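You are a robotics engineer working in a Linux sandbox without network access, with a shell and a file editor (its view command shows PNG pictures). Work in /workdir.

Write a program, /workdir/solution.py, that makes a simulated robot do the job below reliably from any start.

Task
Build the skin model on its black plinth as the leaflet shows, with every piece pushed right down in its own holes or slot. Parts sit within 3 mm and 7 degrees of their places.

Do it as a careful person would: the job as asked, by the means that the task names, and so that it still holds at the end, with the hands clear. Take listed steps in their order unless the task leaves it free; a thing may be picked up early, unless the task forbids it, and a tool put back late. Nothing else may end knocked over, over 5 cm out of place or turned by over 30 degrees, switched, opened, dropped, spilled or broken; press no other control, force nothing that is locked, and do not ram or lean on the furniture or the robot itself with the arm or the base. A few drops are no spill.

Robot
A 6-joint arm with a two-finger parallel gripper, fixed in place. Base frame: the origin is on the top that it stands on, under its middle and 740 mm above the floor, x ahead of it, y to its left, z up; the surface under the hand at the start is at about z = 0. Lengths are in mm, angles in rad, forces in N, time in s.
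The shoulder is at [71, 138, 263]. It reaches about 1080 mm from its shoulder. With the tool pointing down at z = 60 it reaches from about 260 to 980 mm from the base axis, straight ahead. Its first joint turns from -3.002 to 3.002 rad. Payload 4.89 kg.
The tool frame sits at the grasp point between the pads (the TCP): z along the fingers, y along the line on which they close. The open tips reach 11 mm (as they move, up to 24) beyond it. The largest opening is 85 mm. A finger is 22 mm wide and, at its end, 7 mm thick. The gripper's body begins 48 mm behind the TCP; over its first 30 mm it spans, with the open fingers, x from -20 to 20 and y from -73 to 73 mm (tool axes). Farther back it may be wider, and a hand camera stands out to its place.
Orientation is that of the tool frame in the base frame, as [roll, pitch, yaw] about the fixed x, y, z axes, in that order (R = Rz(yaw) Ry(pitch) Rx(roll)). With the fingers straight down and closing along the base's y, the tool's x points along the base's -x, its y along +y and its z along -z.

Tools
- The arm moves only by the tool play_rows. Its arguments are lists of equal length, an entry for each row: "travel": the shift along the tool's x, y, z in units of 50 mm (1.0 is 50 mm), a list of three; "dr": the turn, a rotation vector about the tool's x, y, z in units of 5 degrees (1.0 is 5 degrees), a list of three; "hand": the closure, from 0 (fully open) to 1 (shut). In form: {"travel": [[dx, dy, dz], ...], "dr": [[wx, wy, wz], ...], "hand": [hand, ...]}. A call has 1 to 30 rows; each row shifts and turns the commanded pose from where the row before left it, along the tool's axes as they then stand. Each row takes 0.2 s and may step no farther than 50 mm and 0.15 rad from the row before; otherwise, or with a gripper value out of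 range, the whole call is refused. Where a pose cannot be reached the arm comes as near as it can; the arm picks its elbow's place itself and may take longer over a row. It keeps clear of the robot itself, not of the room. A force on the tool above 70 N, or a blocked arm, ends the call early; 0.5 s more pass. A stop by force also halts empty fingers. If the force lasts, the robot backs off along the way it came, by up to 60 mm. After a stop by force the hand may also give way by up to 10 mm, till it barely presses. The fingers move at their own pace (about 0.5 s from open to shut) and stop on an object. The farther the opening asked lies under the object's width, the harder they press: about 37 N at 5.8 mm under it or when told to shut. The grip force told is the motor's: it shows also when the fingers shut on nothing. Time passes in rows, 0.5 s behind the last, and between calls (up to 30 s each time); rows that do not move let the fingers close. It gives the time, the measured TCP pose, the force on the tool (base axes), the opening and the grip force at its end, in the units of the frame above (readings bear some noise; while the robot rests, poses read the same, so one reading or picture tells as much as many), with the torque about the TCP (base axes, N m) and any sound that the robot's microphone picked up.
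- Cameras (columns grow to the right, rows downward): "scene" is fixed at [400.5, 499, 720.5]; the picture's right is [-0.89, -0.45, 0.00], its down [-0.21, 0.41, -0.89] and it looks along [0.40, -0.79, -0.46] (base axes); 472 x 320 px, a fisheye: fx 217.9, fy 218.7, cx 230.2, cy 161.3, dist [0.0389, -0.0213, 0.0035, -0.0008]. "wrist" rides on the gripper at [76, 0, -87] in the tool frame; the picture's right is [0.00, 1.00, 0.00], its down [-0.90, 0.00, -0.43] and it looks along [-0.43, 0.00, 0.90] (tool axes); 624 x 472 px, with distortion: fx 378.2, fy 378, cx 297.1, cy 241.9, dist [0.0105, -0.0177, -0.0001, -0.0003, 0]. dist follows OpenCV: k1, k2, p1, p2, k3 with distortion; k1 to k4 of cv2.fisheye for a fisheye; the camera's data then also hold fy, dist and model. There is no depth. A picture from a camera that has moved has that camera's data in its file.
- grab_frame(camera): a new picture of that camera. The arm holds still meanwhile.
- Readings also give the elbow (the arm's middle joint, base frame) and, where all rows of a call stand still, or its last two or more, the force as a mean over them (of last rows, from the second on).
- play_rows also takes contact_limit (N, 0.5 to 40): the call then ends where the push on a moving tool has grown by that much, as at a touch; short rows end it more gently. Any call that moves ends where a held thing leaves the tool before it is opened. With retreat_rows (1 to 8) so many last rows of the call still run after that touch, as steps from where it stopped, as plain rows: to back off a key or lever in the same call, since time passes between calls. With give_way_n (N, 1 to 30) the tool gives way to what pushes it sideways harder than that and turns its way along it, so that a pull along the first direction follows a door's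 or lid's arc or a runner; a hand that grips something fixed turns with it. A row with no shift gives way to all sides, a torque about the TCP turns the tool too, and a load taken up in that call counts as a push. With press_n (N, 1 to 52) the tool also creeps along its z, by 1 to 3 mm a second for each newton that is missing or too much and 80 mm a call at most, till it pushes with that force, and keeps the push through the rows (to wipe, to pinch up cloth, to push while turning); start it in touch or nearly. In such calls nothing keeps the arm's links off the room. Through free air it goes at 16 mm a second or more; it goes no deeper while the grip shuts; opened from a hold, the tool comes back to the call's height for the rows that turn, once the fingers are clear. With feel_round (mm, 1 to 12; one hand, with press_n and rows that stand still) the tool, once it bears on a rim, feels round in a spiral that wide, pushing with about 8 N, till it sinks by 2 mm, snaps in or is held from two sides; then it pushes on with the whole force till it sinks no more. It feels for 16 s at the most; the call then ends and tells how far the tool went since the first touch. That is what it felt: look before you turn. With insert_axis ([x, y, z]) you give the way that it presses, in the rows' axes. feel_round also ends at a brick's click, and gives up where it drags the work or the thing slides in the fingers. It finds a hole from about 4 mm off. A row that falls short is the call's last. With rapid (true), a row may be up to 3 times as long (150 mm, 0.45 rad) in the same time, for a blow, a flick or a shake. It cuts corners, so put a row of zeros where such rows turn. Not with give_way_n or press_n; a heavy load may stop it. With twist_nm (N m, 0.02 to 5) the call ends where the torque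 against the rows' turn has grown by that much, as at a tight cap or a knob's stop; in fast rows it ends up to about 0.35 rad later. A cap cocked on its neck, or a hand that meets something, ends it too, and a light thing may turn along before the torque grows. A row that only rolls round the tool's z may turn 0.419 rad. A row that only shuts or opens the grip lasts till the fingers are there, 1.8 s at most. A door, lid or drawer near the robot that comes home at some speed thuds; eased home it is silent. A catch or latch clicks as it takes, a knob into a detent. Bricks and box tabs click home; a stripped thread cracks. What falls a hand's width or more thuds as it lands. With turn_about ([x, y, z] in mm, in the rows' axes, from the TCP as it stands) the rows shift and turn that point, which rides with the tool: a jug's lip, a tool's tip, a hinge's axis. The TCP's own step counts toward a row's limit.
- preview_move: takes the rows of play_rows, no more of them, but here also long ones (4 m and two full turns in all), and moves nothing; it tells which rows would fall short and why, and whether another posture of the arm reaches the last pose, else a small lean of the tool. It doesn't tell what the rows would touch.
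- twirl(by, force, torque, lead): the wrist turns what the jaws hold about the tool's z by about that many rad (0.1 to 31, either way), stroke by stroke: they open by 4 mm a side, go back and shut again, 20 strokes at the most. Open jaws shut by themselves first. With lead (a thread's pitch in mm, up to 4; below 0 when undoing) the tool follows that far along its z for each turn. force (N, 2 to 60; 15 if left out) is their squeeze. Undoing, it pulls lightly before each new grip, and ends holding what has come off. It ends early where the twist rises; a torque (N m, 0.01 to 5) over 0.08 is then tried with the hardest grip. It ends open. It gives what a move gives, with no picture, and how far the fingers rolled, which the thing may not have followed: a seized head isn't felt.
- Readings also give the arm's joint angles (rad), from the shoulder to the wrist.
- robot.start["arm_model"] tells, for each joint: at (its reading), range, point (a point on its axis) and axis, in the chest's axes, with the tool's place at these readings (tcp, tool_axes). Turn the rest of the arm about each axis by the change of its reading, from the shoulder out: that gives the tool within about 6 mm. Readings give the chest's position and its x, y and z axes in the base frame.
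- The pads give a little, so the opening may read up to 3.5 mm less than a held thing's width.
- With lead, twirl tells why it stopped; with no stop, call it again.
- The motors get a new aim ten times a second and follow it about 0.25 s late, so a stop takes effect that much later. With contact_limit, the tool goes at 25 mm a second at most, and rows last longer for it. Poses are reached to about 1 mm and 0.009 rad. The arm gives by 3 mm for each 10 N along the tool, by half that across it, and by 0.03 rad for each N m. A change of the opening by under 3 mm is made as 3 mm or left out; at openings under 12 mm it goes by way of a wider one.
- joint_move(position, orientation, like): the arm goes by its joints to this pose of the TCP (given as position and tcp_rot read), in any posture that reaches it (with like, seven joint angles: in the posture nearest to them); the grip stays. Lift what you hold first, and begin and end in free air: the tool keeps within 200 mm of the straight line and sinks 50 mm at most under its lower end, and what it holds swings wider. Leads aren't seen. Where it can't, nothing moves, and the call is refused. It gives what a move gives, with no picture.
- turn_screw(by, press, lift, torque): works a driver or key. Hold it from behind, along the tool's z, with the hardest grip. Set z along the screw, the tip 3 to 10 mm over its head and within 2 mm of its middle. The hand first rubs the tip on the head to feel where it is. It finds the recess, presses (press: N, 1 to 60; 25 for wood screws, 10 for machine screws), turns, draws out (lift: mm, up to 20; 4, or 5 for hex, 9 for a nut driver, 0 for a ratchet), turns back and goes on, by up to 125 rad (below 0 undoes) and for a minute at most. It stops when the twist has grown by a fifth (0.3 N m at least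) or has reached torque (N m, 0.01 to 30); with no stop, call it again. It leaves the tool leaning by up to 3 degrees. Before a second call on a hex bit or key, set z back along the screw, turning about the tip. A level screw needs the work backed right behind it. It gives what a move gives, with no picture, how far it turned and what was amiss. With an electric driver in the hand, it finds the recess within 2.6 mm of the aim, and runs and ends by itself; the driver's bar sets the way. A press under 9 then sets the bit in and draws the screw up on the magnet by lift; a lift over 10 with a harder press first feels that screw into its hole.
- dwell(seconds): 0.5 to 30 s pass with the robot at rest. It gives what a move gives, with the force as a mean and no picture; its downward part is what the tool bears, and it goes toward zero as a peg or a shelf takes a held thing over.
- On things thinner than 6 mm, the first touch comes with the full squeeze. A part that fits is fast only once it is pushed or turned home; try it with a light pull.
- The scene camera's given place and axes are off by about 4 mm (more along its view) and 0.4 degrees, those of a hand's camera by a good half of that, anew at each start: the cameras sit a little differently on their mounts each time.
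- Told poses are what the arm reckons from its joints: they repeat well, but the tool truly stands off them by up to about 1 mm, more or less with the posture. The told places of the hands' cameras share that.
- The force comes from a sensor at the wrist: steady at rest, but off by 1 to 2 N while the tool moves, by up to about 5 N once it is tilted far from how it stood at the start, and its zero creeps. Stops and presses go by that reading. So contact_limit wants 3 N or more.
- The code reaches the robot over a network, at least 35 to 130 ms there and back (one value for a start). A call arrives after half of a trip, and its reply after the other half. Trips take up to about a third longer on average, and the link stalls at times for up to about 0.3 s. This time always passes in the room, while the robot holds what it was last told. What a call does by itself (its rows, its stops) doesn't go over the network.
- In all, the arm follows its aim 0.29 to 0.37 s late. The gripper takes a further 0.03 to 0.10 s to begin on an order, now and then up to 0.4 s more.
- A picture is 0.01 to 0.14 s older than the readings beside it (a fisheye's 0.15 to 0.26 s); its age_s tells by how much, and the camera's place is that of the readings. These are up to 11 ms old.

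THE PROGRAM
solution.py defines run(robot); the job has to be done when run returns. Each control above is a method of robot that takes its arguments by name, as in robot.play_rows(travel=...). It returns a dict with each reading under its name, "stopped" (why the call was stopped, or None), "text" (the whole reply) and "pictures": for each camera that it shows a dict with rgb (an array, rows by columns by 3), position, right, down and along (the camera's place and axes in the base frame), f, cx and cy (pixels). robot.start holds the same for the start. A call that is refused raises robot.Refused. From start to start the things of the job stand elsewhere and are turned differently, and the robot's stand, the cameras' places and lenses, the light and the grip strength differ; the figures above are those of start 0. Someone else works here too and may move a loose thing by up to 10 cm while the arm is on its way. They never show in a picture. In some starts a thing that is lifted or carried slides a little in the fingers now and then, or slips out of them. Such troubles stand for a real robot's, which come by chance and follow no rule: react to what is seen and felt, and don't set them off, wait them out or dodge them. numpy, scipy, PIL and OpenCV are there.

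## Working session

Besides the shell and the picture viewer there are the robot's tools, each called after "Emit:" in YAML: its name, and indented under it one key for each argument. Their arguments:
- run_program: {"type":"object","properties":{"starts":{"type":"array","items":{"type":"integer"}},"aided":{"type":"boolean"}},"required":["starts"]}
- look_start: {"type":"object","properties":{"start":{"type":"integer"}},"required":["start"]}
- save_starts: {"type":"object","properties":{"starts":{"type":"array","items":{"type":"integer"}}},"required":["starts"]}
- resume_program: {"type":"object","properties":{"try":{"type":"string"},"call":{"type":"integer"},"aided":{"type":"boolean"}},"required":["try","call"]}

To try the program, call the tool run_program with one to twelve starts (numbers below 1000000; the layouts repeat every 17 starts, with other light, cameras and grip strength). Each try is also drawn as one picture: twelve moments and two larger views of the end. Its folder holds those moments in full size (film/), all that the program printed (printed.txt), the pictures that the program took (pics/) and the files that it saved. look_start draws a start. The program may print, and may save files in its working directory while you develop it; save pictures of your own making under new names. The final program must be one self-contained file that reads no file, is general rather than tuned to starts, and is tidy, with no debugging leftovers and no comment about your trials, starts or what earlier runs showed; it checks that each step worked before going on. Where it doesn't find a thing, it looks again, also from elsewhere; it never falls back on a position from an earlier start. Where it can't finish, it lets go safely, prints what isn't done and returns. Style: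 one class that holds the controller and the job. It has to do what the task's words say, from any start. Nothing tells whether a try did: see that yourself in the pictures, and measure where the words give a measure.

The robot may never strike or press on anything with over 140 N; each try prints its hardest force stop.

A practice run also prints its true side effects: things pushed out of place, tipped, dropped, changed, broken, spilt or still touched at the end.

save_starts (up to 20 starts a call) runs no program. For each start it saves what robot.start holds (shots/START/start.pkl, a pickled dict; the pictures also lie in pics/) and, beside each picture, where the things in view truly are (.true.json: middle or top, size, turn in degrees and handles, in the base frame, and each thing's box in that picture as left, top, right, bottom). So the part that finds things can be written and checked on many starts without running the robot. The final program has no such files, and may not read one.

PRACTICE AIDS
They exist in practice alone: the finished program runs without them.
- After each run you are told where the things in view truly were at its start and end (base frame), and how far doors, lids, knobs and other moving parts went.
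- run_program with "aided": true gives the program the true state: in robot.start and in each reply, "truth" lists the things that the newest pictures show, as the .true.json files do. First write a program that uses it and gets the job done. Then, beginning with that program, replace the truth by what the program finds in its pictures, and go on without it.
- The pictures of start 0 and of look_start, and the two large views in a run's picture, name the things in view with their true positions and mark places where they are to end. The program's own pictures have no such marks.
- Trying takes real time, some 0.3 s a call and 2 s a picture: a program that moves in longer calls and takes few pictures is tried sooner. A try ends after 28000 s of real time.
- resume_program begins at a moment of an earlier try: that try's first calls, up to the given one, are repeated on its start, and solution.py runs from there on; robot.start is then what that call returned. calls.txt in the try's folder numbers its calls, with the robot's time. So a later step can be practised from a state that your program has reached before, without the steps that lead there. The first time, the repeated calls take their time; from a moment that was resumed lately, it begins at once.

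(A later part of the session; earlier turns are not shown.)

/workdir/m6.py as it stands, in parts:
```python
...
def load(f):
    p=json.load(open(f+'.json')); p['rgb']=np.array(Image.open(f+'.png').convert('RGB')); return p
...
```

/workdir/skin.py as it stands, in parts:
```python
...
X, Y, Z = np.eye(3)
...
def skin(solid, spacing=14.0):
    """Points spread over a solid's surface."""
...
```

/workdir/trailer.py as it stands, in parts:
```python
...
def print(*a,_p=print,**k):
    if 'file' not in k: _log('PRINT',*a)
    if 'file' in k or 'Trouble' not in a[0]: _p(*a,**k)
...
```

```bash
cd /workdir; ls runs/036_start1047 | head -20; grep -n "SEATS" skin.py | head -5; sed -n '/^SEATS/,/^}/p' skin.py
```

```text
calls.txt
film
film.png
pics
printed.txt
solution.py
323:SEATS = {name: seat for step in STEPS for name, seat in step.items()}
1028:SMALL = [name for name in SEATS if name not in LAYERS]
1067:        carrier, place = SEATS[name]
1252:        others = [other for other in self.poses if other in SEATS and other != name and form.small
1259:            bare_top = patch(length / 2 - 40, 0, height, 60, 40, 3, 4) + SEATS[piece][1]
SEATS = {name: seat for step in STEPS for name, seat in step.items()}


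def solids_at(form, frame):
    return [Record(frame=frame @ solid.frame, half=solid.half, round=solid.round) for solid in form.solids]


def clearance(points, radii, solids, limit=30.0):
    """Distance, up to limit, from each sphere to the nearest solid."""
    cloud = points.reshape(-1, 3).astype(np.float32)
    reach = limit + np.max(radii)
    distance = np.full(len(cloud), reach, np.float32)
    low, high = cloud.min(0, initial=np.inf) - reach, cloud.max(0, initial=-np.inf) + reach
    for solid in solids:
        centre, axes = solid.frame[:3, 3].astype(np.float32), solid.frame[:3, :3].astype(np.float32)
        extent = np.abs(axes) @ solid.half
        if np.any(centre + extent < low) or np.any(centre - extent > high):
            continue
        x, y, z = np.abs(axes.T @ (cloud - centre).T)
        half = solid.half.astype(np.float32)
        excess = [np.hypot(x, y) - half[0], z - half[2]] if solid.round else [x - half[0], y - half[1], z - half[2]]
        outside = np.sqrt(sum(np.maximum(e, 0) ** 2 for e in excess))
        distance = np.minimum(distance, outside + np.minimum(np.maximum.reduce(excess), 0))
    return np.minimum(distance.reshape(points.shape[:-1]) - radii, limit)


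def height_over_floor(points, solids):
    """How high the lowest of some points is over the solids right under their middle."""
    middle = points.mean(0)
    column = middle - np.arange(0, max(middle[2], 0) + 1, 0.25)[:, None] * Z
    return points[:, 2].min() - column[np.argmax(clearance(column, 0, solids) <= 0), 2]


def in_sight(eyes, points, solids):
    """Whether the line from each point to its eye passes all solids, taken as boxes."""
    eyes, points = np.broadcast_arrays(eyes, points)
    if not solids or not points.size:
        return np.ones(points.shape[:-1], bool)
    frames, half = inverse(np.array([s.frame for s in solids])), np.array([s.half for s in solids])[:, None]
    start = carry(frames, points.reshape(-1, 3))
    way = carry(frames, eyes.reshape(-1, 3)) - start
    way = np.where(np.abs(way) < 1e-6, 1e-6, way)
    a, b = (-half - start) / way, (half - start) / way
    enter, leave = np.minimum(a, b).max(-1), np.maximum(a, b).min(-1)
    return ~np.any((enter < leave) & (leave > 0.01) & (enter < 1), 0).reshape(points.shape[:-1])


# ---------------------------------------------------------------- the arm

ROOT = np.array([60.0, 0.0, 263.0])
SIDE, UPPER, FORE, WRIST, HAND = 135.0, 425.0, 392.0, 100.0, 242.0
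JOINT_LOW = np.array([-2.3, -1.5, 0.22, -1.05, 0.35, -2.98])
JOINT_HIGH = np.array([2.0, 1.85, 2.75, 4.65, 2.8, 2.98])
OPEN = 85.0
CAMERA_PLACE = np.array([76.0, 0.0, -87.0])
SHOULDER = rod(0, 105, -105, 105, 60, turn(X, 90))


def spare_travel(joints):
    """How far the joints are from their ends, and the upper arm from leaning back into the robot's body."""
    leaning = joints[..., 1] - np.interp(joints[..., 0], (0.2, 0.45, 1.2, 2.0), (-1.0, -0.38, -0.25, 0.02))
    return np.minimum(np.minimum(joints - JOINT_LOW, JOINT_HIGH - joints).min(-1), 3 * leaning)


def joints_for(tools):
    """Joint angles (elbow up) for a stack of tool poses, and whether each is reached."""
    x, z = tools[..., :3, 0], tools[..., :3, 2]
    centre = tools[..., :3, 3] - HAND * z - ROOT
    radius = np.maximum(np.hypot(centre[..., 0], centre[..., 1]), SIDE)
    base = np.arctan2(centre[..., 1], centre[..., 0]) - np.arcsin(SIDE / radius)
    out = np.stack([np.cos(base), np.sin(base), 0 * base], -1)
    side = np.cross(Z, out)
    back = unit(np.cross(side, z))
    wrist = centre + WRIST * back
    ahead, up = np.sum(wrist * out, -1), wrist[..., 2]
    elbow = np.arccos(np.clip((ahead ** 2 + up ** 2 - UPPER ** 2 - FORE ** 2) / (2 * UPPER * FORE), -1, 1))
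    shoulder = np.arctan2(ahead, up) - np.arctan2(FORE * np.sin(elbow), UPPER + FORE * np.cos(elbow))
    pitch = shoulder + elbow - np.arctan2(back[..., 2], -np.sum(back * out, -1))
    lean = np.arccos(np.clip(np.sum(side * z, -1), -1, 1))
    roll = np.arctan2(np.sum(np.cross(back, x) * z, -1), np.sum(back * x, -1))
    joints = np.stack([base, shoulder, elbow, (pitch + 1.35) % (2 * np.pi) - 1.35, lean, roll], -1)
    return joints, (spare_travel(joints) > 0) & (radius > SIDE + 60)


def arm_at(joints):
    """Tool poses, and spheres (centres, radii) round the links, for a stack of joint angles."""
    base, shoulder, elbow, pitch, lean, roll = (joints[:, k, None] for k in range(6))
    out = np.cos(base) * X + np.sin(base) * Y
    side = np.cross(Z, out)
    bend = ROOT + UPPER * (np.sin(shoulder) * out + np.cos(shoulder) * Z)
    wrist = bend + FORE * (np.sin(shoulder + elbow) * out + np.cos(shoulder + elbow) * Z)
    back = -np.cos(shoulder + elbow - pitch) * out + np.sin(shoulder + elbow - pitch) * Z
    centre = wrist + SIDE * side - WRIST * back
    z = np.cos(lean) * side + np.sin(lean) * np.cross(back, side)
    x = np.cos(roll) * back + np.sin(roll) * np.cross(z, back)
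    tools = np.tile(np.eye(4), (len(joints), 1, 1))
    tools[:, :3] = np.stack([x, np.cross(z, x), z, centre + HAND * z], -1)
    links = [(ROOT + (bend - ROOT) / 5 + SIDE * side, bend + SIDE * side, 10, 52),
             (bend - 10 * side, bend + 160 * side, 4, 62), (bend, wrist, 10, 46),
             (wrist - 25 * side, wrist + 100 * side, 4, 45), (centre + 125 * back, centre, 4, 45),
             (centre - 25 * z, centre + 115 * z, 6, 42)]
    centres = np.stack([a + (b - a) * k / (count - 1) for a, b, count, _ in links for k in range(count)], 1)
    return tools, centres, np.array([radius for _, _, count, radius in links for _ in range(count)], float)


def tip_reach(gap):
    """How far the finger tips stand beyond the TCP at an opening."""
    return np.sqrt(57.15 ** 2 - (gap / 2 - 6) ** 2) - 32.3


@lru_cache(64)
def hand_spheres(gap):
    """Spheres (centres, radii) in the tool frame round the fingers, their links, the body and the camera."""
    pad, tip = gap / 2, tip_reach(gap)
    finger = [(x, pad + y, tip - z, 1) for x in (-10, -5, 0, 5, 10) for y in (1, 6) for z in (1, 5)]
    finger += [(x, pad + 3.5, tip - z, 3.5) for x in (-7.5, 7.5) for z in range(9, 38, 5)]
    finger += [(x, pad + 6, tip - z, 6) for x in (-3.5, 3.5) for z in range(14, 40, 6)]
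    knee = np.array([pad + 24.5, tip - 50])
    knuckle = np.array([55 + 9 * gap / OPEN, -65 - 20 * (gap / OPEN) ** 2])
    hinge = np.array([pad + 7.5, tip - 44])
    for a, b, count, half_width, radius in ((hinge, knee, 3, 7, 7.5), (knee, knuckle, 6, 7, 9),
                                           (hinge, np.array([13, -77]), 4, 12, 7.5)):
        finger += [(x, *(a + (b - a) * k / (count - 1)), radius)
                   for k in range(count) for x in (-half_width, half_width)]
    finger += [(0, 12, -68, 21), (0, 32, -82, 21)]
    body = [(0, 0, -122, 41), (-45, 10, -92, 19), (-45, -10, -92, 19), (-45, 0, -110, 21),
            (48, 0, -116, 12), (80, 8, -99, 21), (80, -8, -99, 21)]
    spheres = np.vstack([finger, np.array(finger) * (1, -1, 1, 1), body])
    return spheres[:, :3], spheres[:, 3]


def hand_outline(gap):
    """Convex blocks, in the tool frame, that cover the fingers as the wrist camera sees them."""
    pad, tip = gap / 2, tip_reach(gap)
    profiles = [(10, [(pad, tip - 1), (pad + 6, tip - 1), (pad + 12, tip - 10), (pad + 12, tip - 45), (pad, tip - 45)]),
                (15, [(pad + 1, tip - 38), (pad + 30, tip - 42), (75, -75), (pad + 1, -75)])]
    return [np.array([(x, sign * y, z) for x in (-half, half) for y, z in profile])
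            for half, profile in profiles for sign in (1, -1)]


# ---------------------------------------------------------------- pictures

# Hue (degrees), saturation and value ranges of the materials.
COLOURS = {
    "red": ((-9, 10), (0.5, 2), (0.25, 2)), "blue": ((207, 252), (0.4, 2), (0.1, 2)),
    "green": ((85, 145), (0.35, 2), (0.08, 2)), "purple": ((248, 300), (0.33, 2), (0.1, 2)),
    "orange": ((16, 44), (0.66, 2), (0.35, 2)), "brown": ((0, 27), (0.33, 2), (0.05, 0.68)),
    "hair": ((0, 32), (0.4, 2), (0.04, 0.48)), "teal": ((170, 198), (0.35, 2), (0.15, 2)),
    "yellow": ((46, 68), (0.26, 2), (0.3, 2)), "pink": ((-35, 9), (0.08, 0.65), (0.35, 2)),
    "beige": ((17, 75), (-1, 0.65), (0.62, 2)), "root": ((-360, 360), (-1, 0.36), (0.35, 2)),
    "white": ((-360, 360), (-1, 0.25), (0.42, 2)), "grey": ((-360, 360), (-1, 0.27), (-1, 0.72))}
GLARING = {"pink": ((-75, 12), (0, 0.2), (0.88, 2))}
BLEACHED = {"yellow": ((55, 90), (0.16, 0.6), (0.85, 2)), "beige": ((-360, 360), (-1, 0.14), (0.88, 2))}
SHADED = {"beige": ((17, 52), (0.07, 0.8), (0.15, 2)), "yellow": ((36, 50), (0.58, 2), (0.15, 0.85)),
          "green": ((60, 90), (0.45, 2), (0.08, 0.7)), "pink": ((-25, 20), (0.35, 2), (0.1, 0.8)),
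          "red": ((5, 32), (0.75, 2), (0.15, 0.75)), "blue": ((170, 260), (0.12, 2), (0.05, 0.5))}
# Ranges of the angle (degrees) of log(green / blue) over log(red / green), which shade hardly changes.
TINTS = {"pink": (-45, 39), "beige": (33, 74), "yellow": (69, 105)}


def make_view(picture, tool, gap, mount):
    """A wrist picture with its camera; mount corrects the camera's told place."""
    axes = Rotation.from_matrix(np.array([picture[key] for key in ("right", "down", "along")]).T).as_matrix()
    told = pose(picture["position"], axes)
    return Record(rgb=np.array(picture["rgb"], np.uint8), told=told, camera=told @ mount, tool=tool, gap=gap,
                  focal=np.array([picture["f"], picture["fy"]]), centre=np.array([picture["cx"], picture["cy"]]),
                  radial=np.array(picture["dist"], float)[:2], maps={}, load=[])


def smooth(view):
    """The picture without its grain, from 0 to 1."""
    if "smooth" not in view.maps:
        view.maps["smooth"] = cv2.GaussianBlur(view.rgb.astype(np.float32) / 255, (0, 0), 0.7)
    return view.maps["smooth"]


def project(view, points):
    """Pixels of points in the base frame; those behind or far beside the camera land outside the picture."""
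    local = (points - view.camera[:3, 3]) @ view.camera[:3, :3]
    plane = local[..., :2] / np.maximum(local[..., 2:], 1.0)
    square = np.minimum(np.sum(plane ** 2, -1, keepdims=True), 1.5)
    return view.centre + view.focal * plane * (1 + view.radial[0] * square + view.radial[1] * square ** 2)


def sample(image, pixels):
    pixels = np.clip(pixels, -9, 9999).astype(np.float32)
    return cv2.remap(image, pixels[..., 0], pixels[..., 1], cv2.INTER_LINEAR)


def membership(hsv, ranges):
    middle = sum(ranges[0]) / 2
    channels = ((hsv[..., 0] - middle + 180) % 360 - 180 + middle, hsv[..., 1], hsv[..., 2])
    return np.prod([np.clip(np.minimum(channel - low, high - channel) / soft + 0.5, 0, 1)
                    for channel, (low, high), soft in zip(channels, ranges, (8, 0.12, 0.06))], 0)


def colour_map(view, colour, sides=False):
    """How much each pixel looks like a material's lit top or, with sides, like any part of it, from 0 to 1."""
    if (colour, sides) not in view.maps:
        red = smooth(view)[..., 0]
        if colour in ("light", "shade"):
            result = red if colour == "light" else 1 - red
        elif colour in ("hole", "glint"):
            kind = cv2.MORPH_BLACKHAT if colour == "hole" else cv2.MORPH_TOPHAT
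            spots = np.clip(cv2.morphologyEx(red, kind, np.ones((19, 19))) / 0.4, 0, 1)
            result = cv2.dilate(spots, np.ones((5, 5)))
        elif colour.endswith(" speck"):
            unlike = np.linalg.norm(smooth(view) - cv2.medianBlur(view.rgb, 71) / 255, axis=-1)
            result = colour_map(view, colour.split()[0], True) * np.clip((unlike - 0.06) / 0.14, 0, 1)
        elif colour == "print":
            marks = cv2.morphologyEx(smooth(view).min(-1), cv2.MORPH_BLACKHAT, np.ones((9, 9))) > 0.1
            paper, ink = (cv2.blur(np.float32(image), (41, 41)) for image in (colour_map(view, "white"), marks))
            result = np.minimum(paper / 0.55, 1) * np.minimum(ink / 0.1, 1)
        else:
            hsv = cv2.cvtColor(smooth(view), cv2.COLOR_RGB2HSV)
            tables = (COLOURS, GLARING, BLEACHED, SHADED) if sides else (COLOURS, GLARING)
            result = np.max([membership(hsv, table[colour]) for table in tables if colour in table], 0)
            if colour == "beige" and not sides:
                result *= np.clip((0.6 - hsv[..., 1]) / 0.4, 0, 1)
            if colour == "hair" and not sides:
                result = cv2.morphologyEx(result, cv2.MORPH_CLOSE, np.ones((5, 5)))
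        view.maps[colour, sides] = np.ascontiguousarray(result, np.float32)
    return view.maps[colour, sides]


def blank_out(mask, view, points, margin):
    hull = cv2.convexHull(np.clip(project(view, points), -9999, 9999).astype(np.int32))
    cv2.fillConvexPoly(mask, hull, 0)
    cv2.polylines(mask, [hull], True, 0, 2 * margin + 1)


def open_map(view):
    """1 where the picture shows the room, 0 on the fingers and at its edge."""
    if "open" not in view.maps:
        mask = np.zeros(view.rgb.shape[:2], np.float32)
        mask[5:-5, 5:-5] = 1
        for block in hand_outline(view.gap):
            blank_out(mask, view, carry(view.tool, block), 10 if np.allclose(view.camera, view.told) else 3)
        view.maps["open"] = mask
    return view.maps["open"]


def edge_points(view, form, frame, blockers):
    """Points on the shape's visible outlines, with their outward picture normals and outline numbers."""
    eye, found, hulls = view.camera[:3, 3], [], {}
    for number, part in enumerate(form.outlines):
        points = carry(frame, part.points)
        depth = (points - eye) @ view.camera[:3, 2]
        if depth.max() < 30:
            continue
        if part.face is not None:
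            normal = frame[:3, :3] @ part.face
            if unit(eye - points.mean(0)) @ normal < 0.25 or (part.colour == "any" and normal[2] < 0.5):
                continue
        points = points[depth > 10]
        pixels = project(view, points)
        ring = cv2.convexHull(pixels.astype(np.float32), clockwise=False, returnPoints=False).ravel()
        if len(ring) < 3:
            continue
        following = np.roll(ring, -1)
        sides = pixels[following] - pixels[ring]
        lengths = np.maximum(np.linalg.norm(sides, axis=1), 1e-6)
        normals = sides[:, ::-1] * (1, -1) / lengths[:, None]
        ends = np.cumsum(lengths)
        count = int(np.clip(ends[-1] / 3, 10, 90) * np.clip(ends[-1] / 900, 1, 8))
        along = (np.arange(count) + 0.5) * ends[-1] / count
        side = np.searchsorted(ends, along)
        share = (1 - (ends[side] - along) / lengths[side])[:, None]
< truncated lines 281-1211 >
....0, contact_limit=10)
            for height in (7, heights[np.argmax(gaps)]):
                self.move([[moved(rocked, height * Z)]], 12.0)
                if self.weigh() > self.held.pull + 2:
                    break
            else:
                return
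            self.move([[start]], 7.0)
        self.release()
        raise RuntimeError(f"the {name} is caught on something")

    def tool_for(self, frame):
        """The tool pose that has the held piece at this pose."""
        return frame @ self.held.spin @ inverse(self.held.pose)

    def check_hold(self, view, doubt):
        """Sees whether the piece has sunk or swivelled between the pads; in doubt, weaker signs of that will do."""
        form, frame, across = self.shapes[self.held.name], view.tool @ self.held.pose, view.tool[:3, 1]
        points = carry(self.held.pose, form.points)
        pinched = (np.abs(points[:, 0]) < 14) & (points[:, 2] < tip_reach(self.gap))
        gripped = changed(form, middle=form.points[pinched].mean(0)) if pinched.any() else form
        up = unit(Z - across * across[2])
        view.load, axes = [], np.c_[np.cross(across, up), across, up]
        kept = fit(gripped, frame, [view], [], (0.5, 0.3, 0.5, 0.2, 0.4, 0.2), (5, 3, 2, 2), axes)
        likely = (0, 40, -40, 80, -80) if form.kind == "vessel" else (0,)
        for rolls, creep in ((likely, 0.6), (range(-64, 65, 8), 4.0)):
            slips = list(product((0, 5), rolls))
            starts = [stepped(frame, -sink * up, np.radians(roll) * across, carry(frame, gripped.middle))
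                      for sink, roll in slips]
            fits = [fit(gripped, start, [view], [], (creep, 0.3, 5, 0.2, 5, 0.2), (16, 10, 6, 4, 3, 2, 2), axes)
                    for start in starts]
            slid = fits[np.argmax([evidence(result) - 8 * bool(roll) for result, (_, roll) in zip(fits, slips)])]
            if max(slid.match, kept.match) > 0.6:
                break
        gain = (evidence(slid) - evidence(kept)) / (max(slid.seen, kept.seen) + 12)
        tipped = not form.small and np.linalg.norm(twist(frame, slid.pose)) > 0.03
        if gain > (0 if tipped else 0.13 if doubt else 0.24) and slid.match > (0.75 if form.small else 0.65):
            self.held.pose = inverse(view.tool) @ slid.pose
        view.load = solids_at(form, view.tool @ self.held.pose)

    def release(self):
        name, frame = self.held.name, self.tool @ self.held.pose
        self.set_gap(self.widest_gap(self.tool, self.held.width, self.room()))
        self.held, self.poses[name], self.since[name] = None, frame, len(self.views)
        self.rise(45)

    def set_down(self, frame):
        """Lays the held piece down at a pose."""
        self.travel(moved(self.tool_for(frame), 25 * Z))
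        self.check_hold(self.snap(), False)
        self.settle(moved(self.tool_for(frame), 10 * Z))
        self.lower(self.tool_for(frame)[2, 3] - 3, 3.5)
        self.release()

    def stow(self):
        """Lays the held piece in the layer tray, in whichever way its grasp allows."""
        room = changed(self.room(), gap=self.held.width + PLAY, load=NO_LOAD)
        places = [moved(place, drop * Z) for drop in (0, 6) for place in self.resting_places(self.held.name, 0)]
        costs = [end_costs(self.tool_for(place)[None], (0, 30), room)[0] for place in places]
        if not np.isfinite(min(costs, default=np.inf)):
            raise RuntimeError(f"there is no place to lay the {self.held.name}")
        self.set_down(places[np.argmin(costs)])

    def line_up(self, doubt):
        """Hovers over the held piece's seat and sees where both are now. Gives the tool's pose at the seat."""
        name = self.held.name
        for again in (False, True):
            self.travel(moved(self.tool_for(self.seat(name)), (self.shapes[name].entry + 14) * Z))
            view = self.snap()
            self.check_hold(view, doubt)
            if self.confirm(SEATS[name][0], [view]) or again:
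                return self.tool_for(self.seat(name))
            self.locate("plinth")

    def insert(self, drop):
        """Brings the held piece into its holes, pushes it down to within a drop of its seat and lets go."""
        name = self.held.name
        entry = self.shapes[name].entry - drop
        for count in range(3):
            goal = moved(self.line_up(count > 0), drop * Z)
            if margins(goal[None], changed(self.room(), load=NO_LOAD)).min() < -4:
                raise RuntimeError(f"the {name} has turned too far in the fingers")
            self.settle(moved(goal, (entry + 5) * Z))
            self.held.pull = self.weigh()
            touched = self.lower(goal[2, 3] - 2, 14.0 if name in LAYERS else 6.0) - 2
            if touched > 4:
                self.press(12, feel_round=4)
            miss = (self.tool - goal)[:3, 3]
            if miss[2] < max(entry / 2, touched - 0.6 * entry) and np.hypot(*miss[:2]) < (15 if name in LAYERS else 7):
                self.press(8 if drop else 20)
                self.release()
                if name in LAYERS:
                    dragged = level(self.poses[name] @ pose(-np.array(SEATS[name][1])))
                    self.set_pose("plinth", moved(dragged, (self.poses["plinth"] - dragged)[2, 3] * Z))
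                return
            self.lift()
        raise RuntimeError(f"the {name} does not go into its place")

    def drag(self, name):
        """Pulls a piece that the fingers cannot get round into the open, with the shut tips on its top."""
        tool, shift = plan_drag(carry(self.poses[name], self.shapes[name].points), self.room(name))
        if tool is None:
            raise RuntimeError(f"the {name} cannot be reached where it lies")
        self.set_gap(0)
        self.travel(moved(tool, 20 * Z))
        self.lower(tool[2, 3] - 8, 3.5)
        self.press(6, shift)
        self.poses[name], self.since[name] = moved(self.poses[name], shift), len(self.views)
        self.rise(40)
        self.set_gap(OPEN)

    def resting_places(self, name, *more_tilts):
        """Roomy, handy poses in the layer tray, one for each way round, in which a piece may be laid down."""
        form, tray = self.shapes[name], self.poses["layer tray"]
        others = self.solids(name, "layer tray") + solids_at(self.shapes["layer tray"], tray)[1:]
        places = []
        for tilt, yaw in product(sorted({*RESTS[form.kind], *more_tilts} - {180}), range(0, 360, 45)):
            axes = turn(Z, yaw) @ turn(Y if form.kind in ("vessel", "layer") else X, tilt)
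            foot = -axes @ form.middle * (1, 1, 0) + (4 - (form.points @ axes.T)[:, 2].min()) * Z
            frames = tray @ np.array([pose(foot + point, axes) for point in patch(0, 0, 0, 120, 160, 5, 3)])
            gaps = clearance(carry(frames, form.points), 0, others, 60.0).min(1)
            stretch = np.abs(np.linalg.norm(carry(frames, form.middle) - ROOT, axis=1) - 600)
            if gaps.max() > 5:
                places.append(frames[np.argmax(np.where(gaps > 5, gaps - stretch / 10, -np.inf))])
        return places

    def plan_move(self, name, *without):
        """A grasp that takes a piece to its seat or else to the resting place, also given, that helps the most."""
        plan = partial(plan_delivery, self.shapes[name], self.grasps[name], room=self.room(name, *without))
        best, rest, least = plan(self.poses[name], self.seat(name)), None, np.inf
        for place in [] if best else self.resting_places(name):
            first = plan(self.poses[name], place, limit=least - 3)
            if first:
                second = plan(place, self.seat(name), limit=least - first.cost)
                cost = first.cost + (second.cost if second else 50)
                if cost < least:
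                    best, rest, least = first, place, cost
        return best, rest

    def push_leaflet(self, target):
        """Takes the leaflet by its top edge and slides it along the table toward a target."""
        source = self.poses["leaflet"]
        plan = plan_transfer(self.shapes["leaflet"], self.grasps["leaflet"], source, target, self.room("leaflet"))
        if plan is None:
            raise RuntimeError("the leaflet cannot be grasped")
        shun(self.grasps["leaflet"], plan.number)
        tool = source @ plan.pick
        self.set_gap(40)
        self.travel(tool @ pose(-50 * Z))
        if self.move([[tool]], 5.0, contact_limit=5):
            self.set_gap(0)
            self.move([[level(target) @ inverse(level(source)) @ self.aim]], 5.0, contact_limit=8)
            self.set_gap(40)
            self.poses["leaflet"], self.since["leaflet"] = self.tool @ inverse(plan.pick), len(self.views)
        self.move([[self.aim @ pose(-50 * Z)]], 15.0)

    def slide_leaflet(self, target):
        """Moves the leaflet till it is seen at a target. Gives whether it is."""
        for _ in range(5):
            self.attempt(self.locate, "leaflet")
            miss = inverse(target) @ self.poses["leaflet"]
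            if np.linalg.norm(miss[:2, 3]) < 8 and abs(heading(miss)) < 6:
                return True
            self.attempt(self.push_leaflet, target)
        return False

    def lets_pass(self, leaflet, tools):
        """Whether the leaflet, were it at this pose, would let the shoulder turn and the arm reach some tool poses."""
        room = changed(self.room(), solids=solids_at(self.shapes["leaflet"], leaflet), span=self.span(leaflet))
        return room.span == (-np.pi, np.pi) and all(path_margin([tool], room) > 14 for tool in tools)

    def leaflet_aside(self, tools):
        """Where the leaflet should stand to let the arm pass, or None if it does so already or has nowhere to go."""
        frame, form = self.poses["leaflet"], self.shapes["leaflet"]
        if self.lets_pass(frame, tools):
            return None
        others = STAND + self.solids("leaflet")
        wanted = min(clearance(carry(frame, form.points), 0, others).min() - 1, 15)
        for size, yaw in product(range(10, 170, 10), (0, 180, 15, 165, -15, -165, 30, 150)):
            shift = frame[:3, :3] @ turn(Z, yaw) @ X
            way = np.array([moved(frame, shift * part) for part in np.linspace(0, size + 8, 8)])
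            if (self.lets_pass(moved(frame, shift * size), tools)
                    and clearance(carry(way, form.points), 0, others).min() > wanted):
                return way[-1]
        return None

    # ------------------------------------------------------------ building

    def attempt(self, step, *arguments):
        """Does a step. Gives whether it went through; a piece still in the hand afterwards is laid aside."""
        try:
            step(*arguments)
            return True
        except (RuntimeError, ValueError, self.robot.Refused) as trouble:
            print(f"Trouble: {trouble}.")
        if self.held and step != self.stow:
            self.attempt(self.stow)
        return False

    def advance(self, name):
        """Looks at a piece. Notes it as built if it is in its seat, and otherwise brings it nearer to that."""
        if "plinth" in self.lost:
            self.locate("plinth")
        views = self.locate(name)
        near = np.linalg.norm((self.poses[name] - self.seat(name))[:3, 3]) < 25
        if near and not self.confirm(SEATS[name][0], views):
            self.locate("plinth")
        height = self.height_over_seat(name, views)
        if height < 2.5:
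            self.built.append(name)
            return
        plan, rest = self.plan_move(name)
        if plan is None:
            unhindered, _ = self.plan_move(name, "leaflet")
            if not (unhindered and self.make_room(self.poses[name] @ unhindered.pick)):
                self.drag(name)
            return
        self.grasp(name, plan)
        if height < self.shapes[name].entry - 4:
            self.press(40)
            self.release()
            return
        self.lift()
        if rest is None:
            self.insert(plan.drop)
        else:
            self.set_down(moved(rest, plan.drop * Z))

    def assemble(self):
        """Puts in what is missing, in the leaflet's order."""
        for name in SEATS:
            for _ in range(10):
                if name not in self.built and not self.held:
                    self.attempt(self.advance, name)
            if name not in self.built:
                raise RuntimeError(f"the {name} could not be put in")

    def inspect(self):
        """Looks the model over; a small piece that is not seen in its seat no longer counts as built."""
        points = carry(self.poses["plinth"], patch(0, 0, 70, 240, 90, 2, 4))
        views = self.look(points, 300, 35, 3, ["plinth"] + self.built)
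        if not (views and self.confirm("plinth", views, 4.0)):
            views = self.locate("plinth", 3)
        self.built = [name for name in self.built if name in LAYERS or self.height_over_seat(name, views) < 2.5]

    def make_room(self, *tools):
        """Slides the leaflet aside for the time being, if the arm would meet it. Gives whether that was done."""
        self.locate("leaflet")
        aside = self.leaflet_aside(tools)
        if aside is None:
            return False
        if self.leaflet_home is None:
            self.leaflet_home = self.poses["leaflet"]
        return self.slide_leaflet(aside)

    def take_stock(self):
        """Finds every piece."""
        self.study_tray("layer tray", LAYERS + ["layer tray"], 300, 6)
        self.calibrate(["plinth"] + [name for name in LAYERS if name in self.poses])
        self.study_tray("parts tray", ["parts tray"] + SMALL[::-1], 400, 4)
        for name in SEATS:
            if name not in self.poses:
                self.find(name)
        self.locate("plinth")

    def work(self):
        for step in (self.survey, self.make_room, self.take_stock, self.assemble, self.inspect, self.assemble):
            if not (self.attempt(step) or self.attempt(step)):
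                return

    def let_go(self):
        if self.held:
            self.lower(0.0, 3.5)
            self.release()

    def return_leaflet(self):
        if self.leaflet_home is not None and not self.slide_leaflet(self.leaflet_home):
            print("Not done: the leaflet is not back in its place.")

    def park(self):
        self.set_gap(OPEN)
        if "plinth" in self.poses:
            self.look(self.middle("plinth")[None], 400, 25, 1, ["plinth"] + self.built)

    def build(self):
        """Does the whole job, leaves the table in order and tells what is not done."""
        for step in (self.work, self.let_go, self.return_leaflet, self.park):
            try:
                self.attempt(step)
            except LookupError as trouble:
                print(f"Giving up: {trouble}.")
        missing = [name for name in SEATS if name not in self.built]
        print(f"Not done: {', '.join(missing)}." if missing else "The skin model is built.")


def run(robot):
    SkinModelBuilder(robot).build()
```

View /workdir/runs/036_start1050/film.png

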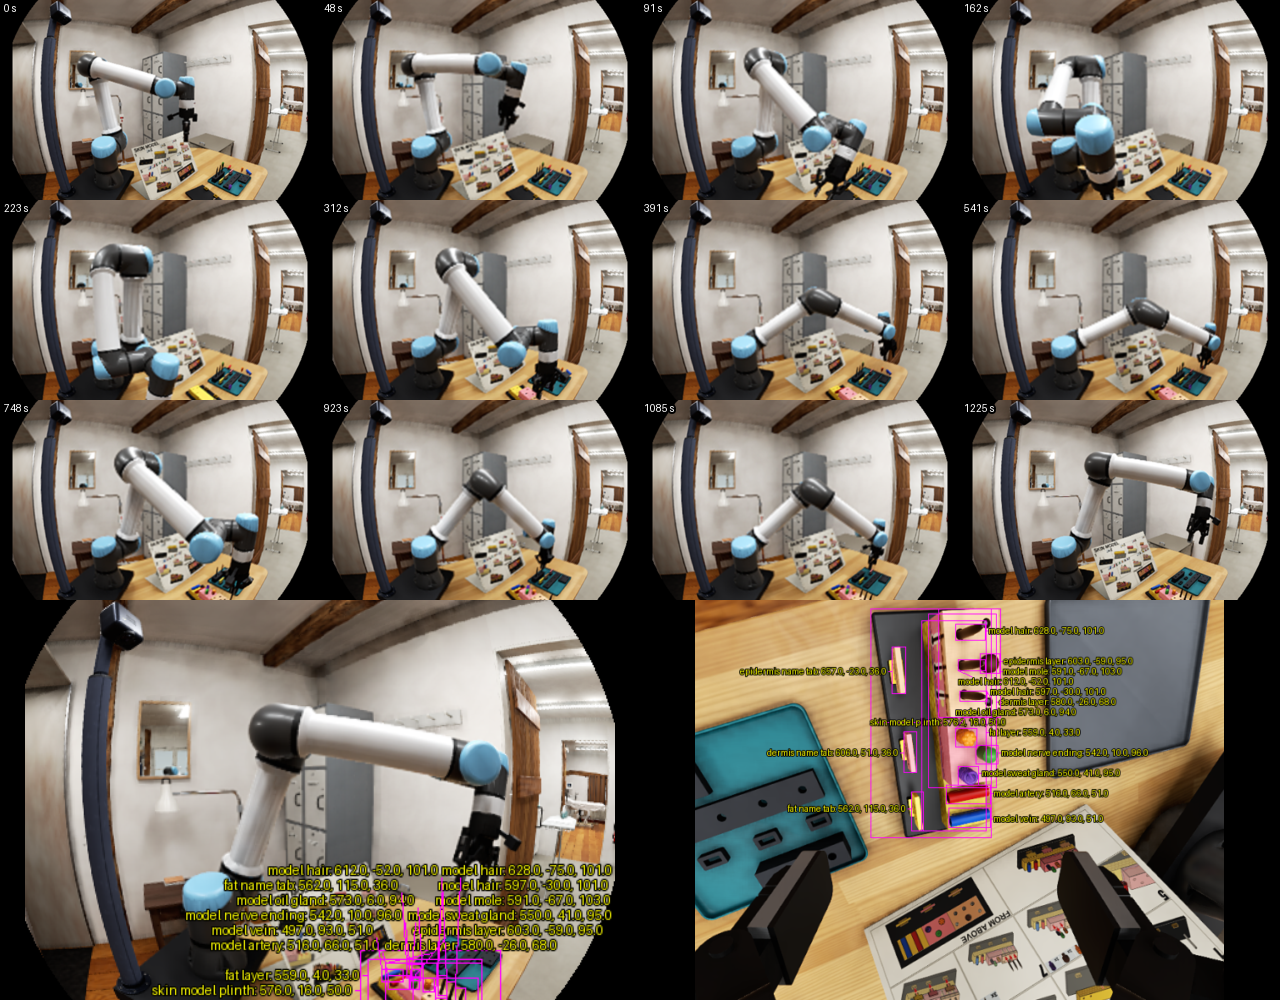

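```bash
cd /workdir && cat > chk036.py <<'E'
import numpy as np
names="plinth fat dermis epi artery vein sweat mole oil nerve h h h etab dtab ftab".split()
D={
1047:"572 -10 50 112;553 -17 33 112;568 -51 68 112;582 -88 95 112;525 52 51 112;513 83 51 112;553 20 95 0;569 -93 103 0;568 -19 94 0;538 -8 96 0;593 -84 101 0;603 -109 101 0;584 -59 101 0;643 -66 36 -68;610 18 36 111;581 90 36 112",
1048:"425 -437 50 -179;425 -457 33 -179;462 -457 68 -179;502 -456 95 -179;351 -458 51 -180;317 -458 51 1;389 -445 95 0;502 -471 103 0;431 -445 94 0;410 -469 96 0;503 -445 101 0;529 -444 101 0;475 -444 101 0;502 -391 36 -178;412 -393 36 -180;334 -394 36 1",
1049:"556 2 50 -95;577 0 33 -94;579 38 68 -95;582 78 95 -95;570 -74 51 86;569 -108 51 -95;561 -34 95 0;597 77 103 0;565 8 94 0;587 -15 96 0;570 79 101 0;568 53 101 0;572 106 101 0;518 84 36 -95;509 -5 36 -96;503 -83 36 -95",
1050:"576 16 50 124;559 4 33 125;580 -26 68 124;603 -59 95 124;516 66 51 -55;497 93 51 124;550 41 95 0;591 -67 103 0;573 6 94 0;542 10 96 0;597 -30 101 0;628 -75 101 0;612 -52 101 0;657 -23 36 -56;606 51 36 124;562 115 36 124",
1051:"573 -30 50 127;557 -43 33 127;580 -72 68 127;605 -104 95 127;512 17 51 -53;491 43 51 127;547 -7 95 0;592 -113 103 0;572 -40 94 0;540 -38 96 0;614 -97 101 0;631 -119 101 0;598 -75 101 0;656 -65 36 127;602 7 36 -53;555 69 36 -53",
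1052:"551 -7 50 -92;571 -8 33 -92;572 30 68 -93;574 70 95 -93;569 -83 51 -92;567 -116 51 -92;557 -42 95 0;589 68 103 0;558 0 94 0;581 -22 96 0;560 44 101 0;561 70 101 0;563 97 101 0;509 73 36 -92;506 -18 36 -92;503 -96 36 -92",
1054:"611 31 50 -47;627 44 33 -47;600 72 68 -48;573 101 95 -47;679 -11 51 -47;701 -35 51 -47;640 10 95 0;585 111 103 0;612 41 94 0;644 42 96 0;546 113 101 0;563 94 101 0;582 74 101 0;526 57 36 133;586 -9 36 -47;639 -66 36 -47",
1055:"531 10 50 127;515 -2 33 127;537 -31 68 127;562 -63 95 127;469 58 51 127;450 84 51 127;503 34 95 0;550 -72 103 0;528 0 94 0;496 3 96 0;555 -34 101 0;571 -56 101 0;587 -77 101 0;614 -25 36 127;560 47 36 -53;513 109 36 -53",
1056:"611 12 50 82;592 15 33 81;586 -22 68 82;581 -62 95 82;604 89 51 -99;609 121 51 -97;608 48 95 0;566 -59 103 0;602 6 94 0;582 31 96 0;596 -37 101 0;589 -91 101 0;592 -64 101 0;645 -72 36 81;657 17 36 82;668 95 36 83",
1057:"561 -4 50 132;546 -18 33 132;573 -46 68 132;599 -76 95 132;496 38 51 132;474 62 51 -48;533 16 95 0;588 -85 103 0;561 -15 94 0;529 -16 96 0;590 -48 101 0;626 -88 101 0;609 -68 101 0;648 -32 36 132;587 34 36 -48;535 92 36 -47",
1058:"560 -40 50 121;542 -50 33 122;562 -82 68 121;583 -116 95 121;503 13 51 122;485 42 51 -58;535 -14 95 0;570 -124 103 0;557 -50 94 0;525 -44 96 0;580 -87 101 0;607 -133 101 0;593 -110 101 0;639 -83 36 121;591 -6 36 -58;551 60 36 122",
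1060:"567 5 50 166;562 -15 33 166;598 -23 68 166;637 -33 95 166;489 3 51 -14;458 11 51 -15;531 6 95 0;633 -48 103 0;572 -4 94 0;546 -22 96 0;667 -27 101 0;640 -21 101 0;614 -14 101 0;653 30 36 166;566 52 36 -15;491 71 36 166"}
L=[];Y=[]
for k,s in D.items():
    a=np.array([[float(v) for v in r.split()] for r in s.split(';')])
    t=np.radians(a[0,3]);R=np.array([[np.cos(t),-np.sin(t)],[np.sin(t),np.cos(t)]])
    l=np.c_[(a[:,:2]-a[0,:2])@R,a[:,2]]
    l[10:13]=l[10:13][np.argsort(l[10:13,0])]
    L.append(l)
    Y.append(max(np.abs((a[1:4,3]-a[0,3]+180)%360-180).max(),np.abs((a[[4,5,13,14,15],3]-a[0,3]+90)%180-90).max()))
L=np.array(L);m=np.median(L,0)
for n,v in zip(names,m):print(n,np.round(v,1))
for k,l,y in zip(D,L,Y):print(k,'max off',np.round(np.linalg.norm(l-m,axis=1).max(),1),'yaw',y)
import skin
print(skin.SEATS)
E
python3 chk036.py; for d in runs/036_*; do echo $d $(cat $d/printed.txt | tr '\n' '|'); done; cmp solution.py runs/036_start1047/solution.py && echo same; grep -il -E 'thud|crack' runs/036_*/calls.txt; head -5 runs/036_start1047/calls.txt | cut -c1-200
```

```text
plinth [ 0.  0. 50.]
fat [ 0.2 20.5 33. ]
dermis [-37.1  19.8  68. ]
epi [-77.2  19.7  95. ]
artery [75.  20.6 51. ]
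vein [108.2  20.5  51. ]
sweat [35.2  7.5 95. ]
mole [-76.9  34.7 103. ]
oil [-6.9  7.6 94. ]
nerve [14.3 31.6 96. ]
h [-104.4    7.7  101. ]
h [-77.6   7.8 101. ]
h [-50.6   7.4 101. ]
etab [-77.9 -45.1  36. ]
dtab [ 12.2 -45.1  36. ]
ftab [ 89.9 -45.1  36. ]
1047 max off 1.3 yaw 1.0
1048 max off 1.6 yaw 1.0
1049 max off 2.0 yaw 1.0
1050 max off 1.9 yaw 1.0
1051 max off 1.6 yaw 0.0
1052 max off 1.2 yaw 1.0
1054 max off 2.1 yaw 1.0
1055 max off 1.3 yaw 0.0
1056 max off 3.4 yaw 1.0
1057 max off 2.2 yaw 1.0
1058 max off 1.7 yaw 1.0
1060 max off 1.0 yaw 1.0
{'fat layer': ('plinth', (0, 21.0, 18.0)), 'dermis layer': ('plinth', (-37.5, 21.0, 48.0)), 'epidermis layer': ('plinth', (-77.5, 21.0, 88.0)), 'artery': ('fat layer', (75, 0, 18)), 'vein': ('fat layer', (108, 0, 18)), 'mole': ('epidermis layer', (0.5, 14, 2)), 'oil gland': ('dermis layer', (30.5, -13, 28)), 'nerve ending': ('dermis layer', (51.5, 11, 28)), 'sweat gland': ('dermis layer', (72.5, -13, 28)), 'first hair': ('epidermis layer', (-27.5, -13, -40)), 'second hair': ('epidermis layer', (-0.5, -13, -40)), 'third hair': ('epidermis layer', (26.5, -13, -40)), 'epidermis tab': ('plinth', (-78.0, -45.0, 18.0)), 'dermis tab': ('plinth', (12.0, -45.0, 18.0)), 'fat tab': ('plinth', (90.0, -45.0, 18.0))}
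runs/036_start1047 The skin model is built.|
runs/036_start1048 Trouble: the fingers missed the oil gland.|The skin model is built.|
runs/036_start1049 Trouble: the nerve ending does not lie as it seemed to.|The skin model is built.|
runs/036_start1050 Trouble: the first hair does not go into its place.|The skin model is built.|
runs/036_start1051 Trouble: the first hair cannot be reached where it lies.|Trouble: the first hair cannot be reached where it lies.|The skin model is built.|
runs/036_start1052 Trouble: the epidermis layer does not lie as it seemed to.|The skin model is built.|
runs/036_start1054 The skin model is built.|
runs/036_start1055 Trouble: the fingers missed the mole.|The skin model is built.|
runs/036_start1056 Trouble: the artery does not lie as it seemed to.|The skin model is built.|
runs/036_start1057 Trouble: the vein does not lie as it seemed to.|The skin model is built.|
runs/036_start1058 The skin model is built.|
runs/036_start1060 The skin model is built.|
same
1 4.7 s play_rows
2 10.0 s play_rows
3 10.1 s grab_frame
4 12.6 s play_rows
5 12.6 s grab_frame
```

```bash
cd /workdir && ls shots | head -3; f=$(ls shots/*/pics/*wrist.true.json | head -1); python3 -c "
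import json,sys
d=json.load(open('$f'))
print(type(d)); print(json.dumps(d)[:900])"; grep -n "def plinth_shape" -A32 skin.py | cut -c1-150; grep -n "def layer_shape" -A28 skin.py | cut -c1-150; grep -n "^def .*shape\|^PEGS\|^POSTS" skin.py
```

```text
0
1
10
<class 'dict'>
{"time_s": 0.0, "things": [{"name": "skin model plinth", "centre": [616.0, 31.0, 50.0], "size": [280.0, 125.0, 99.0], "yaw": -48.0, "tilt": 0, "foot_top_z": [0.0, 99.0], "box": [102, 51, 382, 318]}, {"name": "fat layer", "centre": [301.0, -179.0, 19.0], "size": [250.0, 56.0, 30.0], "yaw": 45.0, "tilt": 0, "foot_top_z": [4.0, 34.0]}, {"name": "dermis layer", "centre": [359.0, -238.0, 24.0], "size": [175.0, 56.0, 40.0], "yaw": 45.0, "tilt": 0, "foot_top_z": [4.0, 44.0]}, {"name": "epidermis layer", "centre": [418.0, -297.0, 11.0], "size": [95.0, 56.0, 14.0], "yaw": 45.0, "tilt": 0, "foot_top_z": [4.0, 18.0]}, {"name": "model artery", "centre": [780.0, 288.0, 19.0], "size": [15.0, 54.0, 29.0], "yaw": -14.0, "tilt": 0, "foot_top_z": [4.0, 33.0]}, {"name": "model vein", "centre": [859.0, 248.0, 17.0], "size": [15.0, 54.0, 29.0], "yaw": -52.0, "tilt": 9, "foot_top_z": [-2.0, 35.0], "box": [403
148:def shape(kind, solids, outlines, probes, grips=(), symmetry=1, colour=None, entry=0.0):
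233:POSTS, POST_ROW = (-113.0, -41.0), 35.0
```

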